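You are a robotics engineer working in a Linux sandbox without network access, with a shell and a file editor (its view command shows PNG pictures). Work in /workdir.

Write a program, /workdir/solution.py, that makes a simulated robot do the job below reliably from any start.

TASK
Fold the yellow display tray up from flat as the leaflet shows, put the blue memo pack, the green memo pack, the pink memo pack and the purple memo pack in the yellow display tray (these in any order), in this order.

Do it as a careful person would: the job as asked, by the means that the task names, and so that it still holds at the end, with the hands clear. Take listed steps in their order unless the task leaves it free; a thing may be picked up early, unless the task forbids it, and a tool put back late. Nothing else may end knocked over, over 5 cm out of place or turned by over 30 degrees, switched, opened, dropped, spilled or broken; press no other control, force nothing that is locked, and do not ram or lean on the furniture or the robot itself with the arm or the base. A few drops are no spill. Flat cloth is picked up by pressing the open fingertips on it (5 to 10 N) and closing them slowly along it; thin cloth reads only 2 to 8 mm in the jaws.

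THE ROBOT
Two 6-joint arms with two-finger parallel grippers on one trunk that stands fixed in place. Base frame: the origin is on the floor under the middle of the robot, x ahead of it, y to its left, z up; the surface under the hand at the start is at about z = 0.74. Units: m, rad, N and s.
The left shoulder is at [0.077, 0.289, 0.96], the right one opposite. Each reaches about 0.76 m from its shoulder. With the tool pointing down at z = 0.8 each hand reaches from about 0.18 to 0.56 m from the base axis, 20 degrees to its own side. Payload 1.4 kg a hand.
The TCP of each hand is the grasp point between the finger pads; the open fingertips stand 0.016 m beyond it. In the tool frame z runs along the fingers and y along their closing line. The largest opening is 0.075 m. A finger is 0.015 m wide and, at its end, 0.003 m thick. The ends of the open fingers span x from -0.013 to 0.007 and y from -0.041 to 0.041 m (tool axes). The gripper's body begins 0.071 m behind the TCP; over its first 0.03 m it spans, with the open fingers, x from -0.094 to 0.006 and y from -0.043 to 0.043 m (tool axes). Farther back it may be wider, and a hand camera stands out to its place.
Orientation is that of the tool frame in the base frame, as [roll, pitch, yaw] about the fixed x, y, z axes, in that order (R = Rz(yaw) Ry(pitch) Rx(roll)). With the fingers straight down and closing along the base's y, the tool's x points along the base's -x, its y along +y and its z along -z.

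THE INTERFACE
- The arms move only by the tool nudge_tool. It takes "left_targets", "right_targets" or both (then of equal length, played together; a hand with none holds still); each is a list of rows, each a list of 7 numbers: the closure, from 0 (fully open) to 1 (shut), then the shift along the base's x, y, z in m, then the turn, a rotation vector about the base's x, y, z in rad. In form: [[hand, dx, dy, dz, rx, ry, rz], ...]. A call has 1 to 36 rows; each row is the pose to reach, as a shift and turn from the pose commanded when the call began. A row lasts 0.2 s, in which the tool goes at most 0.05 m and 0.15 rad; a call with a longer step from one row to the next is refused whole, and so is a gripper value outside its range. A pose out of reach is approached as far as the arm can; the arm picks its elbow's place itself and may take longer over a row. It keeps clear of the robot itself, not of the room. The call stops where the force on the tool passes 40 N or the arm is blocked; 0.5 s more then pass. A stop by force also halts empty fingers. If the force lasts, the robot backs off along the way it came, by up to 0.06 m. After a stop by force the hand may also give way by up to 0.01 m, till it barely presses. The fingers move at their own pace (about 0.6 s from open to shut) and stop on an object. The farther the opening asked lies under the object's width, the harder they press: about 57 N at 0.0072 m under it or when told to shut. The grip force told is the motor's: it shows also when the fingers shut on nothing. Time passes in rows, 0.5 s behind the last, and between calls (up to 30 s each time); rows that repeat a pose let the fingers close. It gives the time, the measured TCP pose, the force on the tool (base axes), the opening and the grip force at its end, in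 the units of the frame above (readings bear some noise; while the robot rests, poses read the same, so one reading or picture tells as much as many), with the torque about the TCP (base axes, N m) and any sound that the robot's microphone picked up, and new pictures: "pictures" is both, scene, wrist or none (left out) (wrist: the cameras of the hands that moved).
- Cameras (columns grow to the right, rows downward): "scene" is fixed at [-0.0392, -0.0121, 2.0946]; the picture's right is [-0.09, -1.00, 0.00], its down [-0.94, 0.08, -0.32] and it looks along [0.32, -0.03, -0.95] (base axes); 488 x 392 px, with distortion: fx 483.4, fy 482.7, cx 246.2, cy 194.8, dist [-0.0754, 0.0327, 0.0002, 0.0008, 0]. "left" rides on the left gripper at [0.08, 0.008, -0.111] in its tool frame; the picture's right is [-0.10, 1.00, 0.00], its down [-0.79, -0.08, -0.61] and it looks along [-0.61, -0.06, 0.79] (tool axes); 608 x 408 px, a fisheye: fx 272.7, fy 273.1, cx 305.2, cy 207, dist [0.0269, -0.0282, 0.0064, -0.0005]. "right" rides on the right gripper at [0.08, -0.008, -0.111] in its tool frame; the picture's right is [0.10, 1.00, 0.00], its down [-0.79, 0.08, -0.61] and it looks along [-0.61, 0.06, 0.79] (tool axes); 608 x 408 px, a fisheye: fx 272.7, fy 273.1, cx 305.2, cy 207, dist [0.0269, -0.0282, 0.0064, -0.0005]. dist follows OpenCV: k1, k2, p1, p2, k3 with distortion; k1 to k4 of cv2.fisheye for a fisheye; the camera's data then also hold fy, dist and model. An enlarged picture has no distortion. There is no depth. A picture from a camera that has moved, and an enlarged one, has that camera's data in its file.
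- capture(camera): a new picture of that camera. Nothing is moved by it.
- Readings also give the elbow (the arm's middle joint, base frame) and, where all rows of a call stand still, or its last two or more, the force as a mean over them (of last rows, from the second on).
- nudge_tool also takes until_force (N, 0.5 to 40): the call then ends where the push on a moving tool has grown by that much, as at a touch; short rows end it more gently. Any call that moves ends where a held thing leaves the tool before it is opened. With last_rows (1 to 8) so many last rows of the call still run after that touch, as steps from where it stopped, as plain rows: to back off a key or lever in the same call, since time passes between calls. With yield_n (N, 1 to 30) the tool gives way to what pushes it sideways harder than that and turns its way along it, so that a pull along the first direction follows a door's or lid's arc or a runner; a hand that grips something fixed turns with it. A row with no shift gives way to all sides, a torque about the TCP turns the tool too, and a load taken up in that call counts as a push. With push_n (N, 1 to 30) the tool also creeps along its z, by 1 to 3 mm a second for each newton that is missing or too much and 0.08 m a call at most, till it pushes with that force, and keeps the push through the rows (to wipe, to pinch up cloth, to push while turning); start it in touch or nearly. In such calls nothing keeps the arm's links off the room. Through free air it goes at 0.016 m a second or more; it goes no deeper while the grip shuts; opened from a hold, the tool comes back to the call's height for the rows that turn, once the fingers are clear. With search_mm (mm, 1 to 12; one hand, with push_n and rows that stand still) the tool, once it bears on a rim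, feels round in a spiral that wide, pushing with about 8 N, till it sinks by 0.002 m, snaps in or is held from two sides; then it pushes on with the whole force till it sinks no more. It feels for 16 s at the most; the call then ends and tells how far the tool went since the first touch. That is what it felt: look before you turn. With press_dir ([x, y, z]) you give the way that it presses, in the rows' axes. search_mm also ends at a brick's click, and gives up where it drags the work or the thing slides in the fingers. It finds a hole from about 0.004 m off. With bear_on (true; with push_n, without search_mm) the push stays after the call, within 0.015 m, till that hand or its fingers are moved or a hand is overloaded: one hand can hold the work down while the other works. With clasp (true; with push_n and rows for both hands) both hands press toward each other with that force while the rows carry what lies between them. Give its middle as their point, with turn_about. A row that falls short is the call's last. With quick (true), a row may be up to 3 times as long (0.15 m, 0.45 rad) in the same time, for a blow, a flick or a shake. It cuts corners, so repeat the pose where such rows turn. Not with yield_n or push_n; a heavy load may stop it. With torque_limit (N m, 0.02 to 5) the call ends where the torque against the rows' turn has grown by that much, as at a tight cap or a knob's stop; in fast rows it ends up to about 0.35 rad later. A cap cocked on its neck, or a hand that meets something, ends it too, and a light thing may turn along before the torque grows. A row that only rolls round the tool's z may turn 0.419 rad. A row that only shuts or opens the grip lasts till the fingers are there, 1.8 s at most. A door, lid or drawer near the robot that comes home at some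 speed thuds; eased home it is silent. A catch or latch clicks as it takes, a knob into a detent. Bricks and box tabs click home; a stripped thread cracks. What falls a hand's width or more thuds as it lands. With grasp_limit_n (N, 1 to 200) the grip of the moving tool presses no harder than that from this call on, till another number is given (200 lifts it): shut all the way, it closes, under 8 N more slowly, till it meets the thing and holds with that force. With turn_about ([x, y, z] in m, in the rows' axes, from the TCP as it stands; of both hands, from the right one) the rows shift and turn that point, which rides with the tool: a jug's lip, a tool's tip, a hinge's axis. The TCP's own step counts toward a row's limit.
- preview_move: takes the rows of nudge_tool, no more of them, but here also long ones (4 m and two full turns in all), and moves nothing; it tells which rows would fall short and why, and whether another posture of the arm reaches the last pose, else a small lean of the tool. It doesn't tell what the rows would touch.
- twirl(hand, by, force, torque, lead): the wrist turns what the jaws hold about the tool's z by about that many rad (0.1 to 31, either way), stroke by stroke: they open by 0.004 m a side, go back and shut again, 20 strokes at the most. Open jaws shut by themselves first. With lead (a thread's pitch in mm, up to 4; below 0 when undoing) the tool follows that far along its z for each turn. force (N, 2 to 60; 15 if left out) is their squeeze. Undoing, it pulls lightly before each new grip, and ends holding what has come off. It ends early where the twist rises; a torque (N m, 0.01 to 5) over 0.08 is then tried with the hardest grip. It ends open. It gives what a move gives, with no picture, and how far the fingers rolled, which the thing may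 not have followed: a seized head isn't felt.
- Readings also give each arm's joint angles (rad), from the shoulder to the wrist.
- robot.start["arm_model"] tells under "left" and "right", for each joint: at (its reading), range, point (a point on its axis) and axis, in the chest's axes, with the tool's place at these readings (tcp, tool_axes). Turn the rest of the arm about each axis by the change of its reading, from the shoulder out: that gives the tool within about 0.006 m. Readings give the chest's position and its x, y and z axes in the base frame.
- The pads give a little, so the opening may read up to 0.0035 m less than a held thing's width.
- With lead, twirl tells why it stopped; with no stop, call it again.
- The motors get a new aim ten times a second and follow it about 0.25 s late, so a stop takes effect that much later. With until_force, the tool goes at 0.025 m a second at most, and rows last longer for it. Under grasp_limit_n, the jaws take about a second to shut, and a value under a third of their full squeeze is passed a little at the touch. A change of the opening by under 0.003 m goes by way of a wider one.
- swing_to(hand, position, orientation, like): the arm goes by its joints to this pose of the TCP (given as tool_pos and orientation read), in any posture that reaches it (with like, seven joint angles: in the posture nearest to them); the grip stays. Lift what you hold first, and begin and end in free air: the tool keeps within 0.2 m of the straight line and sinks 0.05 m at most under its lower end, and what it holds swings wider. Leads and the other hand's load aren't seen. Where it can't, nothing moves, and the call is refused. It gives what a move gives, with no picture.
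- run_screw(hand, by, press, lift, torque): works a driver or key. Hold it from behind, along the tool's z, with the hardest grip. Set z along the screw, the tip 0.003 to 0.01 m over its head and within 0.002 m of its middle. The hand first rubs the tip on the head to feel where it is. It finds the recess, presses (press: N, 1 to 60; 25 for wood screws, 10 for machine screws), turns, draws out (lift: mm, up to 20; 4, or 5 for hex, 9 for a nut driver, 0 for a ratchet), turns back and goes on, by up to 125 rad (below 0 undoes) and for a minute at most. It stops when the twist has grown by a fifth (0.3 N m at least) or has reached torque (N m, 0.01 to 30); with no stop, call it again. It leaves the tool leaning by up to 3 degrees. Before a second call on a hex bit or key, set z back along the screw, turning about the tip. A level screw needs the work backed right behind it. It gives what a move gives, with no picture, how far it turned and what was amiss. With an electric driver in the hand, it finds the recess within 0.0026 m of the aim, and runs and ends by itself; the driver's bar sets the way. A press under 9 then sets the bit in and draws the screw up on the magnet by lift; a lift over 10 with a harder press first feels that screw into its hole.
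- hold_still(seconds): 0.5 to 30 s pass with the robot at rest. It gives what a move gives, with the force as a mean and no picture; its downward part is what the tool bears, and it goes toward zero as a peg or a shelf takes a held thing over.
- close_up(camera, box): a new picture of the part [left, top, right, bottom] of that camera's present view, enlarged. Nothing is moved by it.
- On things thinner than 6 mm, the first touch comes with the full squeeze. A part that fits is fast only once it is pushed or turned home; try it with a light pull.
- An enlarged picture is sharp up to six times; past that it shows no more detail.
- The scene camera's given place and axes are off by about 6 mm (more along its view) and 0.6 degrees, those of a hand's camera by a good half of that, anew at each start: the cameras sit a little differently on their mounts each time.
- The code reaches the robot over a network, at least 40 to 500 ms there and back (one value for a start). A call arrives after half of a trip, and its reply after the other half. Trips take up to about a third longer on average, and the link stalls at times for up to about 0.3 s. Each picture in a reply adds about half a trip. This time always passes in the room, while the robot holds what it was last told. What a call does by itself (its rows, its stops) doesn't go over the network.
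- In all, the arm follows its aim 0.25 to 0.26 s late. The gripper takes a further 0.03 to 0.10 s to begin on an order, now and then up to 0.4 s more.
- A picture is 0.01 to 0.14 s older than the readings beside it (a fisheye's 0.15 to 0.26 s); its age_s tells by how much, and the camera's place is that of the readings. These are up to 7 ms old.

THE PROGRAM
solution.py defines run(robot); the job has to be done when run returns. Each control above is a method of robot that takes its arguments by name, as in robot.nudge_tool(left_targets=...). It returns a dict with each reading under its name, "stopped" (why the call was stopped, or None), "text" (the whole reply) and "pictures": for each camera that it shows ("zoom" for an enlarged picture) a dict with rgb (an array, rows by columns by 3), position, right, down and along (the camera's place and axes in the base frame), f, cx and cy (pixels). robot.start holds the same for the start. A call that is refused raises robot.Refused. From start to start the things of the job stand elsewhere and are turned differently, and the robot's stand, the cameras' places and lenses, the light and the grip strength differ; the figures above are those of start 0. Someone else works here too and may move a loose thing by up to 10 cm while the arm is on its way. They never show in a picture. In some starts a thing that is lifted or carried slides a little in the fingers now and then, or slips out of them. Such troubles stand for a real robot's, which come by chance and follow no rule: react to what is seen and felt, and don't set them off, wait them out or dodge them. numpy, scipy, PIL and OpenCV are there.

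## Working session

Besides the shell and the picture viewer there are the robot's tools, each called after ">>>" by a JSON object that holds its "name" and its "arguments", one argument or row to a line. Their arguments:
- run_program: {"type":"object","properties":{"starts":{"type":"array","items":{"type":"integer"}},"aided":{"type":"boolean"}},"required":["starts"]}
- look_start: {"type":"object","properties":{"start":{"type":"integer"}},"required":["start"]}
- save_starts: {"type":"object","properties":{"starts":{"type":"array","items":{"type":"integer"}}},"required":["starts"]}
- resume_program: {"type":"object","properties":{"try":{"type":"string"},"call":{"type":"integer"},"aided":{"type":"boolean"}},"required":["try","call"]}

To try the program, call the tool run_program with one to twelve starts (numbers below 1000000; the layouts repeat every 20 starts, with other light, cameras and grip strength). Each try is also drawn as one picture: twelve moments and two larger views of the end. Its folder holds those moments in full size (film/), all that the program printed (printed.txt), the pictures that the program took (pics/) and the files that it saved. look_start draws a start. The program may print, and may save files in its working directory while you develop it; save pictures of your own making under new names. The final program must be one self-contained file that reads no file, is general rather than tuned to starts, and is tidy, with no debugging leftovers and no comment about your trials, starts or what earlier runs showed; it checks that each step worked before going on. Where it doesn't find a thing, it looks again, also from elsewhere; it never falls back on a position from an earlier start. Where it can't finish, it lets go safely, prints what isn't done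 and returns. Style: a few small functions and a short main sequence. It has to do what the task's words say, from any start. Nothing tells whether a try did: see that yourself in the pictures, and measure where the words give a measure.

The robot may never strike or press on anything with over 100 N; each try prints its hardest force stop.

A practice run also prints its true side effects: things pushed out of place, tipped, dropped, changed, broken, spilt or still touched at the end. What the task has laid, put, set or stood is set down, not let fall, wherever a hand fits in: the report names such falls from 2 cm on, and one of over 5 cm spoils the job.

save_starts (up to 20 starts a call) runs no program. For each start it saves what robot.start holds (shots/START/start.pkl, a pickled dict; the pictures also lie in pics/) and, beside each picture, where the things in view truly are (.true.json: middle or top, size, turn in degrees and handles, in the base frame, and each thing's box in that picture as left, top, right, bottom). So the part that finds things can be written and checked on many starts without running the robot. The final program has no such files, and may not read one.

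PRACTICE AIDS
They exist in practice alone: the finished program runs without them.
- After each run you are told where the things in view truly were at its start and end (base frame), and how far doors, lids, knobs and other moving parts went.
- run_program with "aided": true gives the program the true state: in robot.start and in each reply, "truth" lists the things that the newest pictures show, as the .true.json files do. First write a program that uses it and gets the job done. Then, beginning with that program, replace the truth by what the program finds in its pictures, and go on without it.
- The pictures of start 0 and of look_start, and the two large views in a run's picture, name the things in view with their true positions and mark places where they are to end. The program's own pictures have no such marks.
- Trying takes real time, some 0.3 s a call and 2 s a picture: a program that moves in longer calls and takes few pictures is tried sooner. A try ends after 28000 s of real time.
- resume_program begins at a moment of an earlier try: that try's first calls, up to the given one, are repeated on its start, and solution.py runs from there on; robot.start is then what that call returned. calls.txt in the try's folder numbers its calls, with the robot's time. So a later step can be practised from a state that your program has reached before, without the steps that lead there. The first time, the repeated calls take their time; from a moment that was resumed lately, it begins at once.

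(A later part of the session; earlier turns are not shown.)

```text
truly, at the end (base frame, m): yellow display tray middle [0.385, 0.006, 0.741], turned 89.0 degrees; blue memo pack middle [0.432, 0.054, 0.757], turned 179.0 degrees; yellow display tray inside top [0.381, 0.006, 0.743], turned 89.0 degrees; green memo pack middle [0.347, 0.065, 0.757], turned -1.0 degrees; pink memo pack middle [0.345, -0.043, 0.757], turned -1.0 degrees; purple memo pack middle [0.421, -0.052, 0.757], turned -1.0 degrees; yellow display tray right wall top middle [0.386, 0.121, 0.79], turned to 85.7 degrees (shut 90.0, open 0.0); yellow display tray left wall top middle [0.383, -0.109, 0.789], turned to 90.9 degrees (shut 90.0, open 0.0); yellow display tray right outer wall middle [0.386, 0.124, 0.766], turned to 89.4 degrees (shut 90.0, open 0.0); yellow display tray right front ear middle [0.441, 0.12, 0.765], turned to 89.7 degrees (shut 90.0, open 0.0); yellow display tray right inner wall middle [0.386, 0.117, 0.766], turned to 93.5 degrees (shut 90.0, open 0.0); yellow display tray right back ear middle [0.331, 0.122, 0.767], turned to 89.7 degrees (shut 90.0, open 0.0); yellow display tray left outer wall middle [0.383, -0.113, 0.766], turned to 89.4 degrees (shut 90.0, open 0.0); yellow display tray left inner wall middle [0.383, -0.105, 0.766], turned to 88.3 degrees (shut 90.0, open 0.0); yellow display tray left back ear middle [0.327, -0.108, 0.767], turned to 89.7 degrees (shut 90.0, open 0.0); glue bottle middle [0.755, 0.42, 0.827], turned -70.0 degrees
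truly, parts that move: yellow display tray right back ear turns from 90 (shut) to 0 (open) degrees: 0 at the start, -8.4 to 147.5 on the way, 89.7 at the end; yellow display tray right outer wall turns from 90 (shut) to 0 (open) degrees: 0 at the start, -0.1 to 90.9 on the way, 89.4 at the end; yellow display tray right wall top turns from 90 (shut) to 0 (open) degrees: 0 at the start, -0.2 to 99.6 on the way, 85.7 at the end; yellow display tray right inner wall turns from 90 (shut) to 0 (open) degrees: 0 at the start, 0 to 110 on the way, 93.5 at the end; yellow display tray left back ear turns from 90 (shut) to 0 (open) degrees: 0 at the start, -8.4 to 148.5 on the way, 89.7 at the end; yellow display tray left outer wall turns from 90 (shut) to 0 (open) degrees: 0 at the start, 0 to 91.6 on the way, 89.4 at the end; yellow display tray back wall turns from 90 (shut) to 0 (open) degrees: 0 at the start, 0 to 134.2 on the way, 86 at the end; yellow display tray left wall top turns from 90 (shut) to 0 (open) degrees: 0 at the start, -0.3 to 98.7 on the way, 90.9 at the end

start 113: the program ran to its end; ended at 937 s after 384 calls; force stops 0; side effects: none; picture: runs/068_start113/film.png
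truly, at the start (base frame, m): yellow display tray middle [0.34, -0.095, 0.741], turned -93.0 degrees; blue memo pack middle [0.216, 0.253, 0.754], turned -63.0 degrees; yellow display tray inside top [0.344, -0.095, 0.743], turned -93.0 degrees; green memo pack middle [0.412, 0.216, 0.754], turned 27.0 degrees; pink memo pack middle [0.252, -0.363, 0.754], turned 63.0 degrees; purple memo pack middle [0.506, -0.39, 0.754], turned 173.0 degrees; yellow display tray right outer wall middle [0.333, -0.237, 0.741], turned to 0.0 degrees (shut 90.0, open 0.0); yellow display tray right wall top middle [0.331, -0.265, 0.741], turned to 0.0 degrees (shut 90.0, open 0.0); yellow display tray left front ear middle [0.227, 0.071, 0.741], turned to 0.0 degrees (shut 90.0, open 0.0); yellow display tray right inner wall middle [0.33, -0.292, 0.741], turned to 0.0 degrees (shut 90.0, open 0.0); yellow display tray left outer wall middle [0.348, 0.047, 0.741], turned to 0.0 degrees (shut 90.0, open 0.0); yellow display tray left wall top middle [0.349, 0.075, 0.741], turned to 0.0 degrees (shut 90.0, open 0.0); yellow display tray left inner wall middle [0.351, 0.101, 0.741], turned to 0.0 degrees (shut 90.0, open 0.0); yellow display tray front wall middle [0.217, -0.088, 0.741], turned to 0.0 degrees (shut 90.0, open 0.0); yellow display tray right front ear middle [0.21, -0.248, 0.741], turned to 0.0 degrees (shut 90.0, open 0.0); yellow display tray right back ear middle [0.453, -0.261, 0.741], turned to 0.0 degrees (shut 90.0, open 0.0)
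truly, at the end (base frame, m): yellow display tray middle [0.344, 0.001, 0.741], turned -90.0 degrees; blue memo pack middle [0.385, 0.055, 0.757], turned -179.0 degrees; yellow display tray inside top [0.348, 0.001, 0.743], turned -90.0 degrees; green memo pack middle [0.306, 0.057, 0.757], turned 0.0 degrees; pink memo pack middle [0.39, -0.053, 0.757], turned -179.0 degrees; purple memo pack middle [0.308, -0.046, 0.757], turned -179.0 degrees; yellow display tray left wall top middle [0.343, 0.116, 0.789], turned to 94.7 degrees (shut 90.0, open 0.0); yellow display tray left back ear middle [0.398, 0.117, 0.766], turned to 89.7 degrees (shut 90.0, open 0.0); yellow display tray right wall top middle [0.345, -0.114, 0.789], turned to 94.8 degrees (shut 90.0, open 0.0); yellow display tray left outer wall middle [0.343, 0.119, 0.766], turned to 89.4 degrees (shut 90.0, open 0.0); yellow display tray left inner wall middle [0.343, 0.112, 0.765], turned to 84.5 degrees (shut 90.0, open 0.0); yellow display tray right back ear middle [0.4, -0.114, 0.766], turned to 89.7 degrees (shut 90.0, open 0.0); yellow display tray right outer wall middle [0.345, -0.118, 0.766], turned to 89.4 degrees (shut 90.0, open 0.0); yellow display tray left front ear middle [0.287, 0.116, 0.767], turned to 89.7 degrees (shut 90.0, open 0.0); yellow display tray right inner wall middle [0.345, -0.11, 0.765], turned to 84.4 degrees (shut 90.0, open 0.0); yellow display tray right front ear middle [0.289, -0.115, 0.767], turned to 89.7 degrees (shut 90.0, open 0.0)
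truly, parts that move: yellow display tray right outer wall turns from 90 (shut) to 0 (open) degrees: 0 at the start, -0.1 to 90.8 on the way, 89.4 at the end; yellow display tray right wall top turns from 90 (shut) to 0 (open) degrees: 0 at the start, -0.4 to 99.2 on the way, 94.8 at the end; yellow display tray left front ear turns from 90 (shut) to 0 (open) degrees: 0 at the start, -0.3 to 145 on the way, 89.7 at the end; yellow display tray right inner wall turns from 90 (shut) to 0 (open) degrees: 0 at the start, -0.4 to 109.8 on the way, 84.4 at the end; yellow display tray left outer wall turns from 90 (shut) to 0 (open) degrees: 0 at the start, -0.1 to 91.3 on the way, 89.4 at the end; yellow display tray left wall top turns from 90 (shut) to 0 (open) degrees: 0 at the start, -0.2 to 99.5 on the way, 94.7 at the end; yellow display tray left inner wall turns from 90 (shut) to 0 (open) degrees: 0 at the start, 0 to 110.6 on the way, 84.5 at the end; yellow display tray front wall turns from 90 (shut) to 0 (open) degrees: 0 at the start, 0 to 133.2 on the way, 86.1 at the end

start 114: the program ran to its end; ended at 862 s after 348 calls; force stops 0; side effects: none; picture: runs/068_start114/film.png
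truly, at the start (base frame, m): yellow display tray middle [0.366, -0.047, 0.741], turned -86.0 degrees; blue memo pack middle [0.229, 0.263, 0.754], turned 170.0 degrees; yellow display tray inside top [0.37, -0.046, 0.743], turned -86.0 degrees; green memo pack middle [0.359, 0.269, 0.754], turned -1.0 degrees; pink memo pack middle [0.38, -0.482, 0.754], turned -112.0 degrees; purple memo pack middle [0.214, -0.38, 0.754], turned 129.0 degrees; yellow display tray left outer wall middle [0.356, 0.096, 0.741], turned to 0.0 degrees (shut 90.0, open 0.0); yellow display tray left wall top middle [0.354, 0.123, 0.741], turned to 0.0 degrees (shut 90.0, open 0.0); yellow display tray left inner wall middle [0.352, 0.15, 0.741], turned to 0.0 degrees (shut 90.0, open 0.0); yellow display tray left front ear middle [0.233, 0.105, 0.741], turned to 0.0 degrees (shut 90.0, open 0.0); yellow display tray front wall middle [0.243, -0.055, 0.741], turned to 0.0 degrees (shut 90.0, open 0.0); yellow display tray left back ear middle [0.476, 0.121, 0.741], turned to 0.0 degrees (shut 90.0, open 0.0); yellow display tray right front ear middle [0.255, -0.214, 0.741], turned to 0.0 degrees (shut 90.0, open 0.0); yellow display tray back wall middle [0.488, -0.038, 0.741], turned to 0.0 degrees (shut 90.0, open 0.0); yellow display tray right outer wall middle [0.375, -0.189, 0.741], turned to 0.0 degrees (shut 90.0, open 0.0); yellow display tray right wall top middle [0.377, -0.216, 0.741], turned to 0.0 degrees (shut 90.0, open 0.0)
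truly, at the end (base frame, m): yellow display tray middle [0.358, 0.0, 0.741], turned -89.0 degrees; blue memo pack middle [0.395, 0.053, 0.757], turned 1.0 degrees; yellow display tray inside top [0.362, 0.0, 0.743], turned -89.0 degrees; green memo pack middle [0.315, 0.053, 0.757], turned 1.0 degrees; pink memo pack middle [0.405, -0.055, 0.757], turned 0.0 degrees; purple memo pack middle [0.324, -0.059, 0.757], turned 179.0 degrees; yellow display tray left wall top middle [0.356, 0.115, 0.789], turned to 94.5 degrees (shut 90.0, open 0.0); yellow display tray right wall top middle [0.361, -0.115, 0.789], turned to 94.8 degrees (shut 90.0, open 0.0); yellow display tray left outer wall middle [0.355, 0.118, 0.766], turned to 89.4 degrees (shut 90.0, open 0.0); yellow display tray left back ear middle [0.41, 0.116, 0.765], turned to 89.7 degrees (shut 90.0, open 0.0); yellow display tray right outer wall middle [0.361, -0.119, 0.766], turned to 89.4 degrees (shut 90.0, open 0.0); yellow display tray left inner wall middle [0.356, 0.111, 0.765], turned to 84.6 degrees (shut 90.0, open 0.0); yellow display tray right back ear middle [0.415, -0.114, 0.765], turned to 89.7 degrees (shut 90.0, open 0.0); yellow display tray right inner wall middle [0.361, -0.111, 0.765], turned to 84.3 degrees (shut 90.0, open 0.0); yellow display tray left front ear middle [0.3, 0.114, 0.767], turned to 89.7 degrees (shut 90.0, open 0.0); yellow display tray right front ear middle [0.305, -0.117, 0.767], turned to 89.7 degrees (shut 90.0, open 0.0)
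truly, parts that move: yellow display tray left outer wall turns from 90 (shut) to 0 (open) degrees: 0 at the start, 0 to 91 on the way, 89.4 at the end; yellow display tray left wall top turns from 90 (shut) to 0 (open) degrees: 0 at the start, -0.1 to 98.9 on the way, 94.5 at the end; yellow display tray left inner wall turns from 90 (shut) to 0 (open) degrees: 0 at the start, 0 to 109.5 on the way, 84.6 at the end; yellow display tray left front ear turns from 90 (shut) to 0 (open) degrees: 0 at the start, -9.6 to 147.9 on the way, 89.7 at the end; yellow display tray front wall turns from 90 (shut) to 0 (open) degrees: 0 at the start, 0 to 135 on the way, 86.1 at the end; yellow display tray left back ear turns from 90 (shut) to 0 (open) degrees: 0 at the start, -1 to 147.6 on the way, 89.7 at the end; yellow display tray right front ear turns from 90 (shut) to 0 (open) degrees: 0 at the start, -9.6 to 135.7 on the way, 89.7 at the end; yellow display tray back wall turns from 90 (shut) to 0 (open) degrees: 0 at the start, 0 to 130.2 on the way, 89.6 at the end

start 115: the program ran to its end; ended at 928 s after 334 calls; force stops 1, the hardest at 40 N; side effects: none; picture: runs/068_start115/film.png
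truly, at the start (base frame, m): yellow display tray middle [0.367, 0.119, 0.741], turned -106.0 degrees; blue memo pack middle [0.305, 0.437, 0.754], turned 66.0 degrees; yellow display tray inside top [0.371, 0.118, 0.743], turned -106.0 degrees; green memo pack middle [0.454, 0.394, 0.754], turned 63.0 degrees; pink memo pack middle [0.25, -0.261, 0.754], turned 97.0 degrees; purple memo pack middle [0.524, -0.211, 0.754], turned 27.0 degrees; yellow display tray right wall top middle [0.319, -0.044, 0.741], turned to 0.0 degrees (shut 90.0, open 0.0); yellow display tray right outer wall middle [0.327, -0.017, 0.741], turned to 0.0 degrees (shut 90.0, open 0.0); yellow display tray right inner wall middle [0.311, -0.069, 0.741], turned to 0.0 degrees (shut 90.0, open 0.0); yellow display tray left front ear middle [0.295, 0.307, 0.741], turned to 0.0 degrees (shut 90.0, open 0.0); yellow display tray right front ear middle [0.205, 0.0, 0.741], turned to 0.0 degrees (shut 90.0, open 0.0); yellow display tray left outer wall middle [0.407, 0.256, 0.741], turned to 0.0 degrees (shut 90.0, open 0.0); yellow display tray left wall top middle [0.414, 0.283, 0.741], turned to 0.0 degrees (shut 90.0, open 0.0); yellow display tray front wall middle [0.248, 0.154, 0.741], turned to 0.0 degrees (shut 90.0, open 0.0); yellow display tray left inner wall middle [0.422, 0.308, 0.741], turned to 0.0 degrees (shut 90.0, open 0.0); yellow display tray right back ear middle [0.439, -0.068, 0.741], turned to 0.0 degrees (shut 90.0, open 0.0)
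truly, at the end (base frame, m): yellow display tray middle [0.354, 0.006, 0.741], turned -91.0 degrees; blue memo pack middle [0.394, 0.06, 0.757], turned -1.0 degrees; yellow display tray inside top [0.358, 0.006, 0.743], turned -91.0 degrees; green memo pack middle [0.317, 0.064, 0.757], turned -1.0 degrees; pink memo pack middle [0.393, -0.049, 0.757], turned 178.0 degrees; purple memo pack middle [0.315, -0.044, 0.757], turned 178.0 degrees; yellow display tray left wall top middle [0.357, 0.121, 0.79], turned to 88.8 degrees (shut 90.0, open 0.0); yellow display tray right wall top middle [0.351, -0.109, 0.789], turned to 94.8 degrees (shut 90.0, open 0.0); yellow display tray left outer wall middle [0.357, 0.124, 0.766], turned to 89.4 degrees (shut 90.0, open 0.0); yellow display tray left back ear middle [0.412, 0.12, 0.765], turned to 89.7 degrees (shut 90.0, open 0.0); yellow display tray left inner wall middle [0.357, 0.117, 0.766], turned to 90.4 degrees (shut 90.0, open 0.0); yellow display tray right back ear middle [0.406, -0.111, 0.765], turned to 89.7 degrees (shut 90.0, open 0.0); yellow display tray right outer wall middle [0.351, -0.113, 0.766], turned to 89.4 degrees (shut 90.0, open 0.0); yellow display tray left front ear middle [0.302, 0.122, 0.767], turned to 89.7 degrees (shut 90.0, open 0.0); yellow display tray right inner wall middle [0.351, -0.106, 0.765], turned to 84.3 degrees (shut 90.0, open 0.0); yellow display tray right front ear middle [0.296, -0.108, 0.767], turned to 89.7 degrees (shut 90.0, open 0.0)
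truly, parts that move: yellow display tray right wall top turns from 90 (shut) to 0 (open) degrees: 0 at the start, -0.4 to 99 on the way, 94.8 at the end; yellow display tray right outer wall turns from 90 (shut) to 0 (open) degrees: 0 at the start, 0 to 91.1 on the way, 89.4 at the end; yellow display tray right inner wall turns from 90 (shut) to 0 (open) degrees: 0 at the start, 0 to 108.8 on the way, 84.3 at the end; yellow display tray left front ear turns from 90 (shut) to 0 (open) degrees: 0 at the start, -10.2 to 140.8 on the way, 89.7 at the end; yellow display tray right front ear turns from 90 (shut) to 0 (open) degrees: 0 at the start, -10.2 to 153.4 on the way, 89.7 at the end; yellow display tray left outer wall turns from 90 (shut) to 0 (open) degrees: 0 at the start, 0 to 90.6 on the way, 89.4 at the end; yellow display tray left wall top turns from 90 (shut) to 0 (open) degrees: 0 at the start, -0.2 to 100.1 on the way, 88.8 at the end; yellow display tray front wall turns from 90 (shut) to 0 (open) degrees: 0 at the start, 0 to 135.9 on the way, 86.1 at the end

start 116: the program ran to its end; ended at 927 s after 369 calls; force stops 0; side effects: none; picture: runs/068_start116/film.png
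truly, at the start (base frame, m): yellow display tray middle [0.447, 0.046, 0.741], turned -110.0 degrees; blue memo pack middle [0.389, 0.402, 0.754], turned 148.0 degrees; yellow display tray inside top [0.451, 0.045, 0.743], turned -110.0 degrees; green memo pack middle [0.572, 0.364, 0.754], turned 176.0 degrees; pink memo pack middle [0.42, -0.288, 0.754], turned 175.0 degrees; purple memo pack middle [0.597, -0.352, 0.754], turned 61.0 degrees; yellow display tray right inner wall middle [0.38, -0.139, 0.741], turned to 0.0 degrees (shut 90.0, open 0.0); yellow display tray right wall top middle [0.389, -0.113, 0.741], turned to 0.0 degrees (shut 90.0, open 0.0); yellow display tray left front ear middle [0.387, 0.238, 0.741], turned to 0.0 degrees (shut 90.0, open 0.0); yellow display tray right outer wall middle [0.398, -0.088, 0.741], turned to 0.0 degrees (shut 90.0, open 0.0); yellow display tray front wall middle [0.331, 0.088, 0.741], turned to 0.0 degrees (shut 90.0, open 0.0); yellow display tray right front ear middle [0.278, -0.063, 0.741], turned to 0.0 degrees (shut 90.0, open 0.0); yellow display tray right back ear middle [0.507, -0.145, 0.741], turned to 0.0 degrees (shut 90.0, open 0.0); yellow display tray left outer wall middle [0.495, 0.181, 0.741], turned to 0.0 degrees (shut 90.0, open 0.0); yellow display tray left wall top middle [0.505, 0.206, 0.741], turned to 0.0 degrees (shut 90.0, open 0.0); yellow display tray left inner wall middle [0.514, 0.232, 0.741], turned to 0.0 degrees (shut 90.0, open 0.0)
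truly, at the end (base frame, m): yellow display tray middle [0.371, 0.002, 0.741], turned -91.0 degrees; blue memo pack middle [0.422, 0.052, 0.757], turned -2.0 degrees; yellow display tray inside top [0.375, 0.001, 0.743], turned -91.0 degrees; green memo pack middle [0.336, 0.057, 0.757], turned -2.0 degrees; pink memo pack middle [0.411, -0.053, 0.757], turned 179.0 degrees; purple memo pack middle [0.333, -0.052, 0.757], turned 179.0 degrees; yellow display tray left wall top middle [0.374, 0.117, 0.79], turned to 86.5 degrees (shut 90.0, open 0.0); yellow display tray left outer wall middle [0.374, 0.12, 0.766], turned to 89.4 degrees (shut 90.0, open 0.0); yellow display tray left back ear middle [0.429, 0.115, 0.765], turned to 89.7 degrees (shut 90.0, open 0.0); yellow display tray left inner wall middle [0.374, 0.113, 0.766], turned to 92.6 degrees (shut 90.0, open 0.0); yellow display tray right wall top middle [0.368, -0.114, 0.79], turned to 80.9 degrees (shut 90.0, open 0.0); yellow display tray left front ear middle [0.318, 0.118, 0.767], turned to 89.7 degrees (shut 90.0, open 0.0); yellow display tray right outer wall middle [0.368, -0.117, 0.766], turned to 89.5 degrees (shut 90.0, open 0.0); yellow display tray right back ear middle [0.423, -0.115, 0.765], turned to 89.7 degrees (shut 90.0, open 0.0); yellow display tray right inner wall middle [0.368, -0.11, 0.767], turned to 98.2 degrees (shut 90.0, open 0.0); yellow display tray right front ear middle [0.313, -0.112, 0.767], turned to 89.7 degrees (shut 90.0, open 0.0)
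truly, parts that move: yellow display tray right inner wall turns from 90 (shut) to 0 (open) degrees: 0 at the start, -2.3 to 109.3 on the way, 98.2 at the end; yellow display tray right wall top turns from 90 (shut) to 0 (open) degrees: 0 at the start, -2.5 to 99 on the way, 80.9 at the end; yellow display tray left front ear turns from 90 (shut) to 0 (open) degrees: 0 at the start, -9.9 to 142.5 on the way, 89.7 at the end; yellow display tray right outer wall turns from 90 (shut) to 0 (open) degrees: 0 at the start, 0 to 90.9 on the way, 89.5 at the end; yellow display tray front wall turns from 90 (shut) to 0 (open) degrees: 0 at the start, 0 to 133.4 on the way, 86.1 at the end; yellow display tray right front ear turns from 90 (shut) to 0 (open) degrees: 0 at the start, -9.9 to 144.6 on the way, 89.7 at the end; yellow display tray right back ear turns from 90 (shut) to 0 (open) degrees: 0 at the start, -0.3 to 155.6 on the way, 89.7 at the end; yellow display tray left outer wall turns from 90 (shut) to 0 (open) degrees: 0 at the start, 0 to 91 on the way, 89.4 at the end

start 117: the program ran to its end; ended at 945 s after 388 calls; force stops 2, the hardest at 40 N; side effects: none; picture: runs/068_start117/film.png
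truly, at the start (base frame, m): yellow display tray middle [0.307, -0.121, 0.741], turned -109.0 degrees; blue memo pack middle [0.265, 0.215, 0.754], turned 46.0 degrees; yellow display tray inside top [0.311, -0.123, 0.743], turned -109.0 degrees; green memo pack middle [0.364, 0.192, 0.754], turned 175.0 degrees; pink memo pack middle [0.236, -0.524, 0.754], turned 124.0 degrees; purple memo pack middle [0.466, -0.488, 0.754], turned -78.0 degrees; yellow display tray right outer wall middle [0.26, -0.256, 0.741], turned to 0.0 degrees (shut 90.0, open 0.0); yellow display tray right wall top middle [0.252, -0.282, 0.741], turned to 0.0 degrees (shut 90.0, open 0.0); yellow display tray right inner wall middle [0.243, -0.307, 0.741], turned to 0.0 degrees (shut 90.0, open 0.0); yellow display tray right back ear middle [0.37, -0.312, 0.741], turned to 0.0 degrees (shut 90.0, open 0.0); yellow display tray left outer wall middle [0.354, 0.013, 0.741], turned to 0.0 degrees (shut 90.0, open 0.0); yellow display tray left front ear middle [0.244, 0.07, 0.741], turned to 0.0 degrees (shut 90.0, open 0.0); yellow display tray front wall middle [0.191, -0.081, 0.741], turned to 0.0 degrees (shut 90.0, open 0.0); yellow display tray left wall top middle [0.363, 0.039, 0.741], turned to 0.0 degrees (shut 90.0, open 0.0); yellow display tray left inner wall middle [0.371, 0.065, 0.741], turned to 0.0 degrees (shut 90.0, open 0.0); yellow display tray right front ear middle [0.14, -0.232, 0.741], turned to 0.0 degrees (shut 90.0, open 0.0)
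truly, at the end (base frame, m): yellow display tray middle [0.351, 0.001, 0.741], turned -89.0 degrees; blue memo pack middle [0.386, 0.056, 0.757], turned 1.0 degrees; yellow display tray inside top [0.355, 0.001, 0.743], turned -89.0 degrees; green memo pack middle [0.308, 0.063, 0.757], turned 0.0 degrees; pink memo pack middle [0.314, -0.051, 0.757], turned -179.0 degrees; purple memo pack middle [0.393, -0.054, 0.757], turned 1.0 degrees; yellow display tray left wall top middle [0.349, 0.116, 0.789], turned to 94.1 degrees (shut 90.0, open 0.0); yellow display tray left back ear middle [0.404, 0.117, 0.766], turned to 89.7 degrees (shut 90.0, open 0.0); yellow display tray left outer wall middle [0.349, 0.12, 0.766], turned to 89.4 degrees (shut 90.0, open 0.0); yellow display tray right wall top middle [0.353, -0.114, 0.789], turned to 94.8 degrees (shut 90.0, open 0.0); yellow display tray left inner wall middle [0.349, 0.113, 0.765], turned to 85.0 degrees (shut 90.0, open 0.0); yellow display tray right back ear middle [0.408, -0.113, 0.766], turned to 89.7 degrees (shut 90.0, open 0.0); yellow display tray left front ear middle [0.293, 0.115, 0.767], turned to 89.7 degrees (shut 90.0, open 0.0); yellow display tray right outer wall middle [0.353, -0.117, 0.766], turned to 89.4 degrees (shut 90.0, open 0.0); yellow display tray right inner wall middle [0.353, -0.11, 0.765], turned to 84.3 degrees (shut 90.0, open 0.0); yellow display tray right front ear middle [0.297, -0.115, 0.767], turned to 89.7 degrees (shut 90.0, open 0.0)
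truly, parts that move: yellow display tray right outer wall turns from 90 (shut) to 0 (open) degrees: 0 at the start, 0 to 91.1 on the way, 89.4 at the end; yellow display tray right wall top turns from 90 (shut) to 0 (open) degrees: 0 at the start, -0.3 to 98.8 on the way, 94.8 at the end; yellow display tray right inner wall turns from 90 (shut) to 0 (open) degrees: 0 at the start, 0 to 110.1 on the way, 84.3 at the end; yellow display tray right back ear turns from 90 (shut) to 0 (open) degrees: 0 at the start, -0.4 to 148.8 on the way, 89.7 at the end; yellow display tray left outer wall turns from 90 (shut) to 0 (open) degrees: 0 at the start, 0 to 93.4 on the way, 89.4 at the end; yellow display tray left front ear turns from 90 (shut) to 0 (open) degrees: 0 at the start, -10.2 to 150.7 on the way, 89.7 at the end; yellow display tray front wall turns from 90 (shut) to 0 (open) degrees: 0 at the start, 0 to 136.6 on the way, 86 at the end; yellow display tray left wall top turns from 90 (shut) to 0 (open) degrees: 0 at the start, -0.3 to 99.9 on the way, 94.1 at the end

start 118: the program ran to its end; ended at 985 s after 396 calls; force stops 0; side effects: none; picture: runs/068_start118/film.png
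truly, at the start (base frame, m): yellow display tray middle [0.474, -0.104, 0.741], turned -62.0 degrees; blue memo pack middle [0.419, 0.277, 0.754], turned -22.0 degrees; yellow display tray inside top [0.477, -0.102, 0.743], turned -62.0 degrees; green memo pack middle [0.674, 0.278, 0.754], turned 83.0 degrees; pink memo pack middle [0.432, -0.41, 0.754], turned -162.0 degrees; purple memo pack middle [0.586, -0.464, 0.754], turned -151.0 degrees; yellow display tray left inner wall middle [0.383, 0.071, 0.741], turned to 0.0 degrees (shut 90.0, open 0.0); yellow display tray left wall top middle [0.395, 0.047, 0.741], turned to 0.0 degrees (shut 90.0, open 0.0); yellow display tray left outer wall middle [0.408, 0.023, 0.741], turned to 0.0 degrees (shut 90.0, open 0.0); yellow display tray left front ear middle [0.292, -0.018, 0.741], turned to 0.0 degrees (shut 90.0, open 0.0); yellow display tray front wall middle [0.364, -0.161, 0.741], turned to 0.0 degrees (shut 90.0, open 0.0); yellow display tray left back ear middle [0.508, 0.094, 0.741], turned to 0.0 degrees (shut 90.0, open 0.0); yellow display tray right front ear middle [0.44, -0.302, 0.741], turned to 0.0 degrees (shut 90.0, open 0.0); yellow display tray back wall middle [0.583, -0.047, 0.741], turned to 0.0 degrees (shut 90.0, open 0.0); yellow display tray right outer wall middle [0.539, -0.23, 0.741], turned to 0.0 degrees (shut 90.0, open 0.0); yellow display tray right wall top middle [0.552, -0.254, 0.741], turned to 0.0 degrees (shut 90.0, open 0.0)
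truly, at the end (base frame, m): yellow display tray middle [0.372, 0.001, 0.741], turned -91.0 degrees; blue memo pack middle [0.414, 0.056, 0.757], turned 178.0 degrees; yellow display tray inside top [0.376, 0.001, 0.743], turned -91.0 degrees; green memo pack middle [0.334, 0.059, 0.757], turned -1.0 degrees; pink memo pack middle [0.408, -0.049, 0.757], turned -2.0 degrees; purple memo pack middle [0.328, -0.05, 0.757], turned 0.0 degrees; yellow display tray left wall top middle [0.374, 0.116, 0.789], turned to 93.2 degrees (shut 90.0, open 0.0); yellow display tray right wall top middle [0.369, -0.114, 0.789], turned to 94.8 degrees (shut 90.0, open 0.0); yellow display tray left outer wall middle [0.374, 0.119, 0.766], turned to 89.4 degrees (shut 90.0, open 0.0); yellow display tray left back ear middle [0.429, 0.115, 0.766], turned to 89.7 degrees (shut 90.0, open 0.0); yellow display tray left inner wall middle [0.374, 0.112, 0.766], turned to 85.9 degrees (shut 90.0, open 0.0); yellow display tray left front ear middle [0.318, 0.117, 0.767], turned to 89.7 degrees (shut 90.0, open 0.0); yellow display tray right outer wall middle [0.369, -0.118, 0.766], turned to 89.4 degrees (shut 90.0, open 0.0); yellow display tray right back ear middle [0.424, -0.115, 0.766], turned to 89.7 degrees (shut 90.0, open 0.0); yellow display tray right inner wall middle [0.37, -0.11, 0.765], turned to 84.3 degrees (shut 90.0, open 0.0); yellow display tray right front ear middle [0.314, -0.113, 0.767], turned to 89.7 degrees (shut 90.0, open 0.0)
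truly, parts that move: yellow display tray left inner wall turns from 90 (shut) to 0 (open) degrees: 0 at the start, 0 to 109.9 on the way, 85.9 at the end; yellow display tray left wall top turns from 90 (shut) to 0 (open) degrees: 0 at the start, -0.1 to 99.3 on the way, 93.2 at the end; yellow display tray left outer wall turns from 90 (shut) to 0 (open) degrees: 0 at the start, 0 to 90.9 on the way, 89.4 at the end; yellow display tray left front ear turns from 90 (shut) to 0 (open) degrees: 0 at the start, -6.5 to 144.1 on the way, 89.7 at the end; yellow display tray front wall turns from 90 (shut) to 0 (open) degrees: 0 at the start, 0 to 137.3 on the way, 86.1 at the end; yellow display tray left back ear turns from 90 (shut) to 0 (open) degrees: 0 at the start, 0 to 160.2 on the way, 89.7 at the end; yellow display tray right front ear turns from 90 (shut) to 0 (open) degrees: 0 at the start, -6.5 to 145.5 on the way, 89.7 at the end; yellow display tray back wall turns from 90 (shut) to 0 (open) degrees: 0 at the start, 0 to 92.7 on the way, 87.9 at the end

start 119: the program ran to its end; ended at 952 s after 372 calls; force stops 0; side effects: none; picture: runs/068_start119/film.png
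truly, at the start (base frame, m): yellow display tray middle [0.382, -0.085, 0.741], turned -86.0 degrees; blue memo pack middle [0.282, 0.224, 0.754], turned 19.0 degrees; yellow display tray inside top [0.386, -0.085, 0.743], turned -86.0 degrees; green memo pack middle [0.382, 0.372, 0.754], turned 137.0 degrees; pink memo pack middle [0.294, -0.392, 0.754], turned -37.0 degrees; purple memo pack middle [0.451, -0.398, 0.754], turned 109.0 degrees; yellow display tray left wall top middle [0.37, 0.084, 0.741], turned to 0.0 degrees (shut 90.0, open 0.0); yellow display tray left inner wall middle [0.368, 0.111, 0.741], turned to 0.0 degrees (shut 90.0, open 0.0); yellow display tray left outer wall middle [0.372, 0.057, 0.741], turned to 0.0 degrees (shut 90.0, open 0.0); yellow display tray right outer wall middle [0.392, -0.227, 0.741], turned to 0.0 degrees (shut 90.0, open 0.0); yellow display tray right wall top middle [0.394, -0.255, 0.741], turned to 0.0 degrees (shut 90.0, open 0.0); yellow display tray left front ear middle [0.249, 0.066, 0.741], turned to 0.0 degrees (shut 90.0, open 0.0); yellow display tray right front ear middle [0.272, -0.253, 0.741], turned to 0.0 degrees (shut 90.0, open 0.0); yellow display tray right inner wall middle [0.396, -0.282, 0.741], turned to 0.0 degrees (shut 90.0, open 0.0); yellow display tray front wall middle [0.259, -0.094, 0.741], turned to 0.0 degrees (shut 90.0, open 0.0); yellow display tray left back ear middle [0.492, 0.083, 0.741], turned to 0.0 degrees (shut 90.0, open 0.0)
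truly, at the end (base frame, m): yellow display tray middle [0.375, 0.002, 0.741], turned -88.0 degrees; blue memo pack middle [0.413, 0.058, 0.757], turned 2.0 degrees; yellow display tray inside top [0.379, 0.002, 0.743], turned -88.0 degrees; green memo pack middle [0.33, 0.059, 0.757], turned 2.0 degrees; pink memo pack middle [0.337, -0.047, 0.757], turned 2.0 degrees; purple memo pack middle [0.42, -0.049, 0.757], turned -178.0 degrees; yellow display tray left wall top middle [0.37, 0.117, 0.789], turned to 94.3 degrees (shut 90.0, open 0.0); yellow display tray right wall top middle [0.38, -0.113, 0.79], turned to 84.5 degrees (shut 90.0, open 0.0); yellow display tray left outer wall middle [0.37, 0.12, 0.766], turned to 89.4 degrees (shut 90.0, open 0.0); yellow display tray left back ear middle [0.425, 0.119, 0.765], turned to 89.7 degrees (shut 90.0, open 0.0); yellow display tray left inner wall middle [0.37, 0.113, 0.765], turned to 84.8 degrees (shut 90.0, open 0.0); yellow display tray right outer wall middle [0.38, -0.116, 0.766], turned to 89.4 degrees (shut 90.0, open 0.0); yellow display tray right back ear middle [0.434, -0.111, 0.765], turned to 89.7 degrees (shut 90.0, open 0.0); yellow display tray right inner wall middle [0.38, -0.109, 0.767], turned to 94.6 degrees (shut 90.0, open 0.0); yellow display tray left front ear middle [0.315, 0.115, 0.767], turned to 89.7 degrees (shut 90.0, open 0.0); yellow display tray right front ear middle [0.324, -0.115, 0.767], turned to 89.7 degrees (shut 90.0, open 0.0)
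truly, parts that move: yellow display tray left wall top turns from 90 (shut) to 0 (open) degrees: 0 at the start, -0.1 to 98.9 on the way, 94.3 at the end; yellow display tray left inner wall turns from 90 (shut) to 0 (open) degrees: 0 at the start, 0 to 110.6 on the way, 84.8 at the end; yellow display tray left outer wall turns from 90 (shut) to 0 (open) degrees: 0 at the start, 0 to 91.2 on the way, 89.4 at the end; yellow display tray right outer wall turns from 90 (shut) to 0 (open) degrees: 0 at the start, 0 to 91.2 on the way, 89.4 at the end; yellow display tray right wall top turns from 90 (shut) to 0 (open) degrees: 0 at the start, -0.3 to 99.9 on the way, 84.5 at the end; yellow display tray left front ear turns from 90 (shut) to 0 (open) degrees: 0 at the start, -2 to 154.3 on the way, 89.7 at the end; yellow display tray right front ear turns from 90 (shut) to 0 (open) degrees: 0 at the start, -2 to 140.3 on the way, 89.7 at the end; yellow display tray right inner wall turns from 90 (shut) to 0 (open) degrees: 0 at the start, 0 to 110.1 on the way, 94.6 at the end
```

```bash
cd /workdir && cp solution.py old/solution068.py && cp -r src old/src068 && cat dev.py exp.py show.sh sum.sh try.py; ls runs | tail -45 | tr '\n' ' '
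```

```text
# ---- development only
import pickle, traceback
np.set_printoptions(precision=1,suppress=True,linewidth=220)
LOG=open('log.txt','w'); ST={'ang':{},'packs':{},'views':[]}; ARMS=[]
def say(*a): print(re.sub(r'(?<=\S) +',' ',re.sub(r'\.(?=[ \]])','',' '.join(map(str,a)))).replace('[ ','[').replace(' z0 t0',''),file=LOG,flush=True)
SG0={'front':-1,'back':1,'right':-1,'left':1}
def hname(n):
    w=n.split(); SG={k:v*ST['flip'] for k,v in SG0.items()}
    if w[-1]=='ear': return ('ear',SG[w[1]],SG[w[0]])
    if len(w)==2: return ('wall',SG[w[0]])
    return ('top' if w[2]=='top' else w[1],SG[w[0]])
def short(k): return {'wall':lambda:'fb'[k[1]>0]+'w','ear':lambda:'rl'[k[2]>0]+'fb'[k[1]>0]+'e'}.get(k[0],lambda:'rl'[k[1]>0]+k[0][0].upper())()
def angs(d): return ' '.join(f'{short(k)}={d[k]:.0f}' for k in HINGES if k in d and abs(d[k])>1.5)
def note(r):
    ST['r']=r
    if 'truth' not in r: return
    num=0;T={t['name'][20:]:t for t in r['truth'] if t['name'].startswith('yellow') and not(len(t['name'])<21 and t['centre'][2]>.83)}
    for t in r['truth']:
        if 'pack' in t['name']: ST['packs'][t['name'].split()[0]]=t
    if '' in T and 'flip' not in ST: ST['flip']=-1 if T['']['yaw']>0 else 1
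    for n,t in T.items():
        if 'now' in t: ST['ang'][hname(n)]=t['now']
    if '' in T:
        c=T[''];ST['c']=c; ST['place']=np.r_[c['centre'][:2],np.radians((c['yaw']+180)%180-90)]
def tstat(): return f"T{(ST['place']*[1e3,1e3,57.3]).round()} z{ST['c']['centre'][2]*1e3-741:.0f} t{ST['c']['tilt']} {angs(ST['ang'])}" if 'c' in ST else ''
def balls(a,q,width):
    T=np.eye(4);P=[];A=[]
    for p,ax,an in zip(a.points,a.axes,q-a.rest): P.append(apply(T,p));A.append(T[:3,:3]@ax);T=T@about(p,ax*an)
    T=T@a.tool; w=width/2
    B=[(0,s*(w+3),8,7) for s in(1,-1)]+[(-14,s*(w+4),-16,17) for s in(1,-1)]+[(x,s*(w+8),-52,18) for s in(1,-1) for x in(-8,-44,-80)]
    B+=[(x,y,-80,17) for x in(-6,-44,-82) for y in(-32,0,32)]+[(-82,0,-102,18)]+[(-44,0,z,31) for z in(-105,-135,-165,-185)]
    B+=[(x,0,-125,10) for x in(5,30,55)]+[(92,0,-126,27)]
    B=np.array(B,float)/1e3; C=list(apply(T,B[:,:3])); r=list(B[:,3])
    w0=apply(T,mm(-44,0,-168)); out=A[4]*np.sign(A[4]@(P[4]-w0))
    C+=[w0+out*0.066,(P[3]+w0)/2+out*0.04,P[3]+A[3]*0.015,P[3]-A[3]*0.015]; r+=[0.036,0.033,0.036,0.036]
    d=P[3]-P[2]; up=unit(np.cross(d,A[3])); e=P[2]+up*0.058+d*0.057
    for f in np.linspace(0,0.85,6): C.append(e+(P[3]-e)*f); r.append(0.038)
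    for f in np.linspace(0,1,6): C.append(P[1]+(P[2]-P[1])*f); r.append(0.042)
    return np.array(C),np.array(r)
def gap(a,b):
    D=np.linalg.norm(a[0][:,None]-b[0][None],axis=2)-a[1][:,None]-b[1][None]
    return round(D.min()*1e3),tuple(map(int,np.unravel_index(D.argmin(),D.shape)))
class Spy:
    def __init__(s,robot):
        s.robot=robot; s.start=dict(robot.start); s.Refused=robot.Refused; s.n=RESUME[0]; note(s.start); s.start['pictures']=dict(s.start.get('pictures',{}))
        if 'left_tool_pos' not in s.start: s.start={**robot.hold_still(seconds=.5),**s.start}; s.n+=1
        for c in('scene','left','right'):
            if c not in s.start['pictures']: r=robot.capture(camera=c); s.n+=1; note(r); s.start['pictures'].update(r['pictures'])
    def __getattr__(s,name):
        def call(**kw):
            r=getattr(s.robot,name)(**kw); s.n+=1; ST['n']=s.n; note(r)
            extra=[l for l in r['text'].split('\n') if l and not l.startswith(('clock','left_','right_','chest','left joints','right joints','stops so far'))]
            if extra and name not in('capture','close_up'): say('  !!',s.n,name,extra)
            return r
        return call
def keep():
    t=ST.get('tray'); ST.setdefault('states',{})[ST.get('n')]=pickle.dumps(([{k:(tuple(v) if isinstance(v,Key) else v) for k,v in vars(a).items() if k in('offset','mount','hold','source','droop','key','way','commanded','overhead_offset')} for a in sorted(ARMS,key=lambda a:-a.side)],t and dict(vars(t))))
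_init=Arm.__init__
def init(s,*a): _init(s,*a); ARMS.append(s)
Arm.__init__=init
_move=move
def move(plans,*a,**kw):
    paths=fill_in({m:[m.key]+k for m,k in plans.items()},25,.09); q={m:m.joints for m in ARMS}; w={m:m.width for m in ARMS}; worst=body=(999,); lim=(9,)
    for i in range(len(next(iter(paths.values())))):
        for m,p in paths.items():
            q[m],ok=m.inverse(p[i].frame,q[m]); w[m]=p[i].opening; d=np.minimum(q[m]-m.limits[:,0],m.limits[:,1]-q[m]); lim=min(lim,(float(d.min().round(2)) if ok else -1,m.name,int(d.argmin())+1,i))
            C,r=(b[:-12] for b in balls(m,q[m],w[m])); g=np.linalg.norm(np.maximum(np.abs(C-[-.83,0,.84])-[1,.43,.025],0),axis=1)-r; body=min(body,(round(g.min()*1e3),m.name,int(g.argmin()),i))
        worst=min(worst,gap(*[balls(m,q[m],w[m]) for m in ARMS])+(i,))
    who=[f.name+':'+str(f.lineno) for f in traceback.extract_stack()[:-1] if f.name not in('grip','work')][-1]
    brace=traceback.extract_stack()[-2].name=='work'
    if worst[0]<15: say('  GAP',who,worst)
    if body[0]<-4: say('  GAP BODY',who,body)
    if lim[0]<0.08: say('  LIMIT',who,lim)
    ST['plan']=q
    try: _move(plans,*a,**kw)
    finally:
        keep()
        W=on_table(*ST['tray'].place) if 'tray' in ST else np.eye(4); r=ST['r']
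        say(ST.get('n'),who,*[f"{m.name[0].upper()}{(apply(np.linalg.inv(W)@m.frame(),mm(2,0,16))*1e3).round()} e{(change(plans[m][-1].frame,m.frame())[:3]*1e3@W[:3,:3]).round()} F{(np.array(r[m.name+'_contact_force'])@W[:3,:3]).round()} w{m.width:.1f}" for m in list(plans)[:1 if brace else 2]],tstat())
_vinit=View.__init__
def vinit(s,arm):
    _vinit(s,arm); s.n=ST['n']; t=ST.get('tray')
    ST['views'].append(dict(n=s.n,name=arm.name,reply={k:v for k,v in ST['r'].items() if k!='pictures'},lens={k:v for k,v in s.lens.items() if k!='rgb'},offset=arm.offset.copy(),mount=arm.mount.copy(),tplace=ST.get('place'),tang=dict(ST['ang']),place=t and t.place.copy(),ang=t and dict(t.angles),who=[f.name for f in traceback.extract_stack()[-5:-1]],png=cv2.imencode('.png',np.asarray(s.lens['rgb']))[1]))
View.__init__=vinit
_tinit=Tray.__init__
def tinit(s,*a): _tinit(s,*a); ST['tray']=s
Tray.__init__=tinit
_fit=Tray.fit
def fit(s,views,*a,**kw):
    if 'fake' in ST: return np.zeros(200)
    rel=lambda:apply(np.linalg.inv(s.frame())@views[0].arm.frame(),mm(0,0,16))*1e3
    b=rel(); e=_fit(s,views,*a,**kw); keep()
    say('   fit',[v.n for v in views],views[0].arm.name[0],len(e),(np.abs(e)<1).sum(),'d',rel()-b,(s.place*[1e3,1e3,57.3]).round(),angs(s.angles),'off',np.degrees(views[0].arm.offset),*(['dr',(views[0].arm.droop*1e3).round()] if len(views)>1 else []))
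    return e
Tray.fit=fit
def zoom(robot,P,half=55):
    if 'fake' in ST: return
    p=robot.start['pictures']['scene']; c=(P-p['position'])@np.array([p['right'],p['down'],p['along']]).T; x,y=c[:2]/c[2]*p['f']+[p['cx'],p['cy']]
    robot.close_up(camera='scene',box=[int(x-half),int(y-half*.8),int(x+half),int(y+half*.8)])
def devrun(f):
    def run(robot):
        try: f(Spy(robot))
        except Exception: say(traceback.format_exc()); print('EXC')
        finally:
            if 'fake' not in ST: pickle.dump(({k:v for k,v in robot.start.items() if k!='pictures'},ST['views']),open('views.pkl','wb')); pickle.dump(ST.get('states'),open('states.pkl','wb'))
    return run
def snap(arm): View(arm)
def setup(robot,mounts=((1.5,-1.9,1.6),(-2,6.4,-2.9))):
    L,R=Arm(robot,LEFT),Arm(robot,RIGHT); L.other,R.other=R,L; tray=Tray(); tray.place=ST['place']; tray.angles.update(ST['ang']); L.mount,R.mount=mm(*mounts)
    if RESUME[1]:
        A,t=pickle.loads(RESUME[1]); vars(tray).update(t)
        for a,d in zip((L,R),A): vars(a).update({k:Key(*v) if isinstance(v,tuple) else v for k,v in d.items()})
    return L,R,tray
_ensure=ensure
def ensure(job,arms,tray,step,*d,**kw):
    def s(*a):
        try: r=step(*a)
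        except Exception as e: say('## TROUBLE',step.__name__,repr(e)); raise
        say('##',step.__name__,d,'done' if r else 'went',ST['n']); return r
    _ensure(job,arms,tray,s,*d,**kw)
_pack_in=pack_in
def pk(c,F):
    t=ST['packs'].get(c); return f"{c[:2]}{(F[:3,3]*1e3-[0,0,740]).round()}{np.degrees(np.arctan2(F[1,0],F[0,0]))%180:.0f}"+(f" T{(np.array(t['centre'])*1e3-[0,0,754]).round()}{(t['yaw']+90)%180:.0f}" if t else '')
def pack_in(v,c):
    q,F=_pack_in(v,c)
    if traceback.extract_stack()[-2].name=='close_in': say('   pack',v.n,round(q,2),q and pk(c,F))
    return q,F
_fp=find_packs
def find_packs(arms):
    p,v=_fp(arms); say('   packs',len(v),*[pk(c,F) for c,F in p.items()]); return p,v
_fm=find_mount
def find_mount(v): _fm(v); say('   mount',v.arm.name,v.arm.mount*1e3)
D=$(ls -d runs/${2}* | tail -1); [ -n "$2" -a -d "runs/$2" ] && D=runs/$2; awk -v n=${1:-0} '($1+0>=n){p=1} p' $D/log.txt | grep -v '^    \|^  File\|^Traceback'
# sum.sh N : stage summary of the last N runs
for D in $(ls -d runs/* | tail -${1:-1}); do echo -n "== ${D#runs/}: "; grep '^##\|!!\|Error\|GAP' $D/log.txt | grep -v 'GAP BODY bend\| done ' | sed "s/ nudge_tool//; s/; the commanded pose.*//; s/ (the readings.*//; s/^ *//; s/## //; s/ () went//; s/ (\(.*\),) went/\1/; s/heard: //; s/stopped in row /r/; s/ hand): the force on the tool passed its limit at/)/; s/ hand): the held thing left the tool/) left/; s/TROUBLE [a-z_]* Trouble/T/; s/\['click, click'\]/cc/; s/_[a-z]*//; s/!! //" | cut -c1-150 | tr '\n' ';'; echo; done
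def run(robot):
    L,R,tray=setup(robot); arms=[R,L]; tray.laid={}
    let_go(arms); survey(arms,tray)
    try: ensure('x',arms,tray,packs_in,tries=12)
    finally: zoom(robot,np.array([.36,0,.74]),90)
059_start24 059_start26 059_start29 059_start33 059_start37 059_start38 060_start21 060_start22 060_start23 060_start26 060_start27 060_start33 061_start23 062_start23 063_start22 064_start22 065_start22 066_start20 066_start23 066_start25 066_start28 066_start30 066_start31 066_start32 066_start34 067_start100 067_start101 067_start102 067_start103 067_start104 067_start105 067_start106 067_start107 067_start108 067_start109 068_start110 068_start111 068_start112 068_start113 068_start114 068_start115 068_start116 068_start117 068_start118 068_start119 
```

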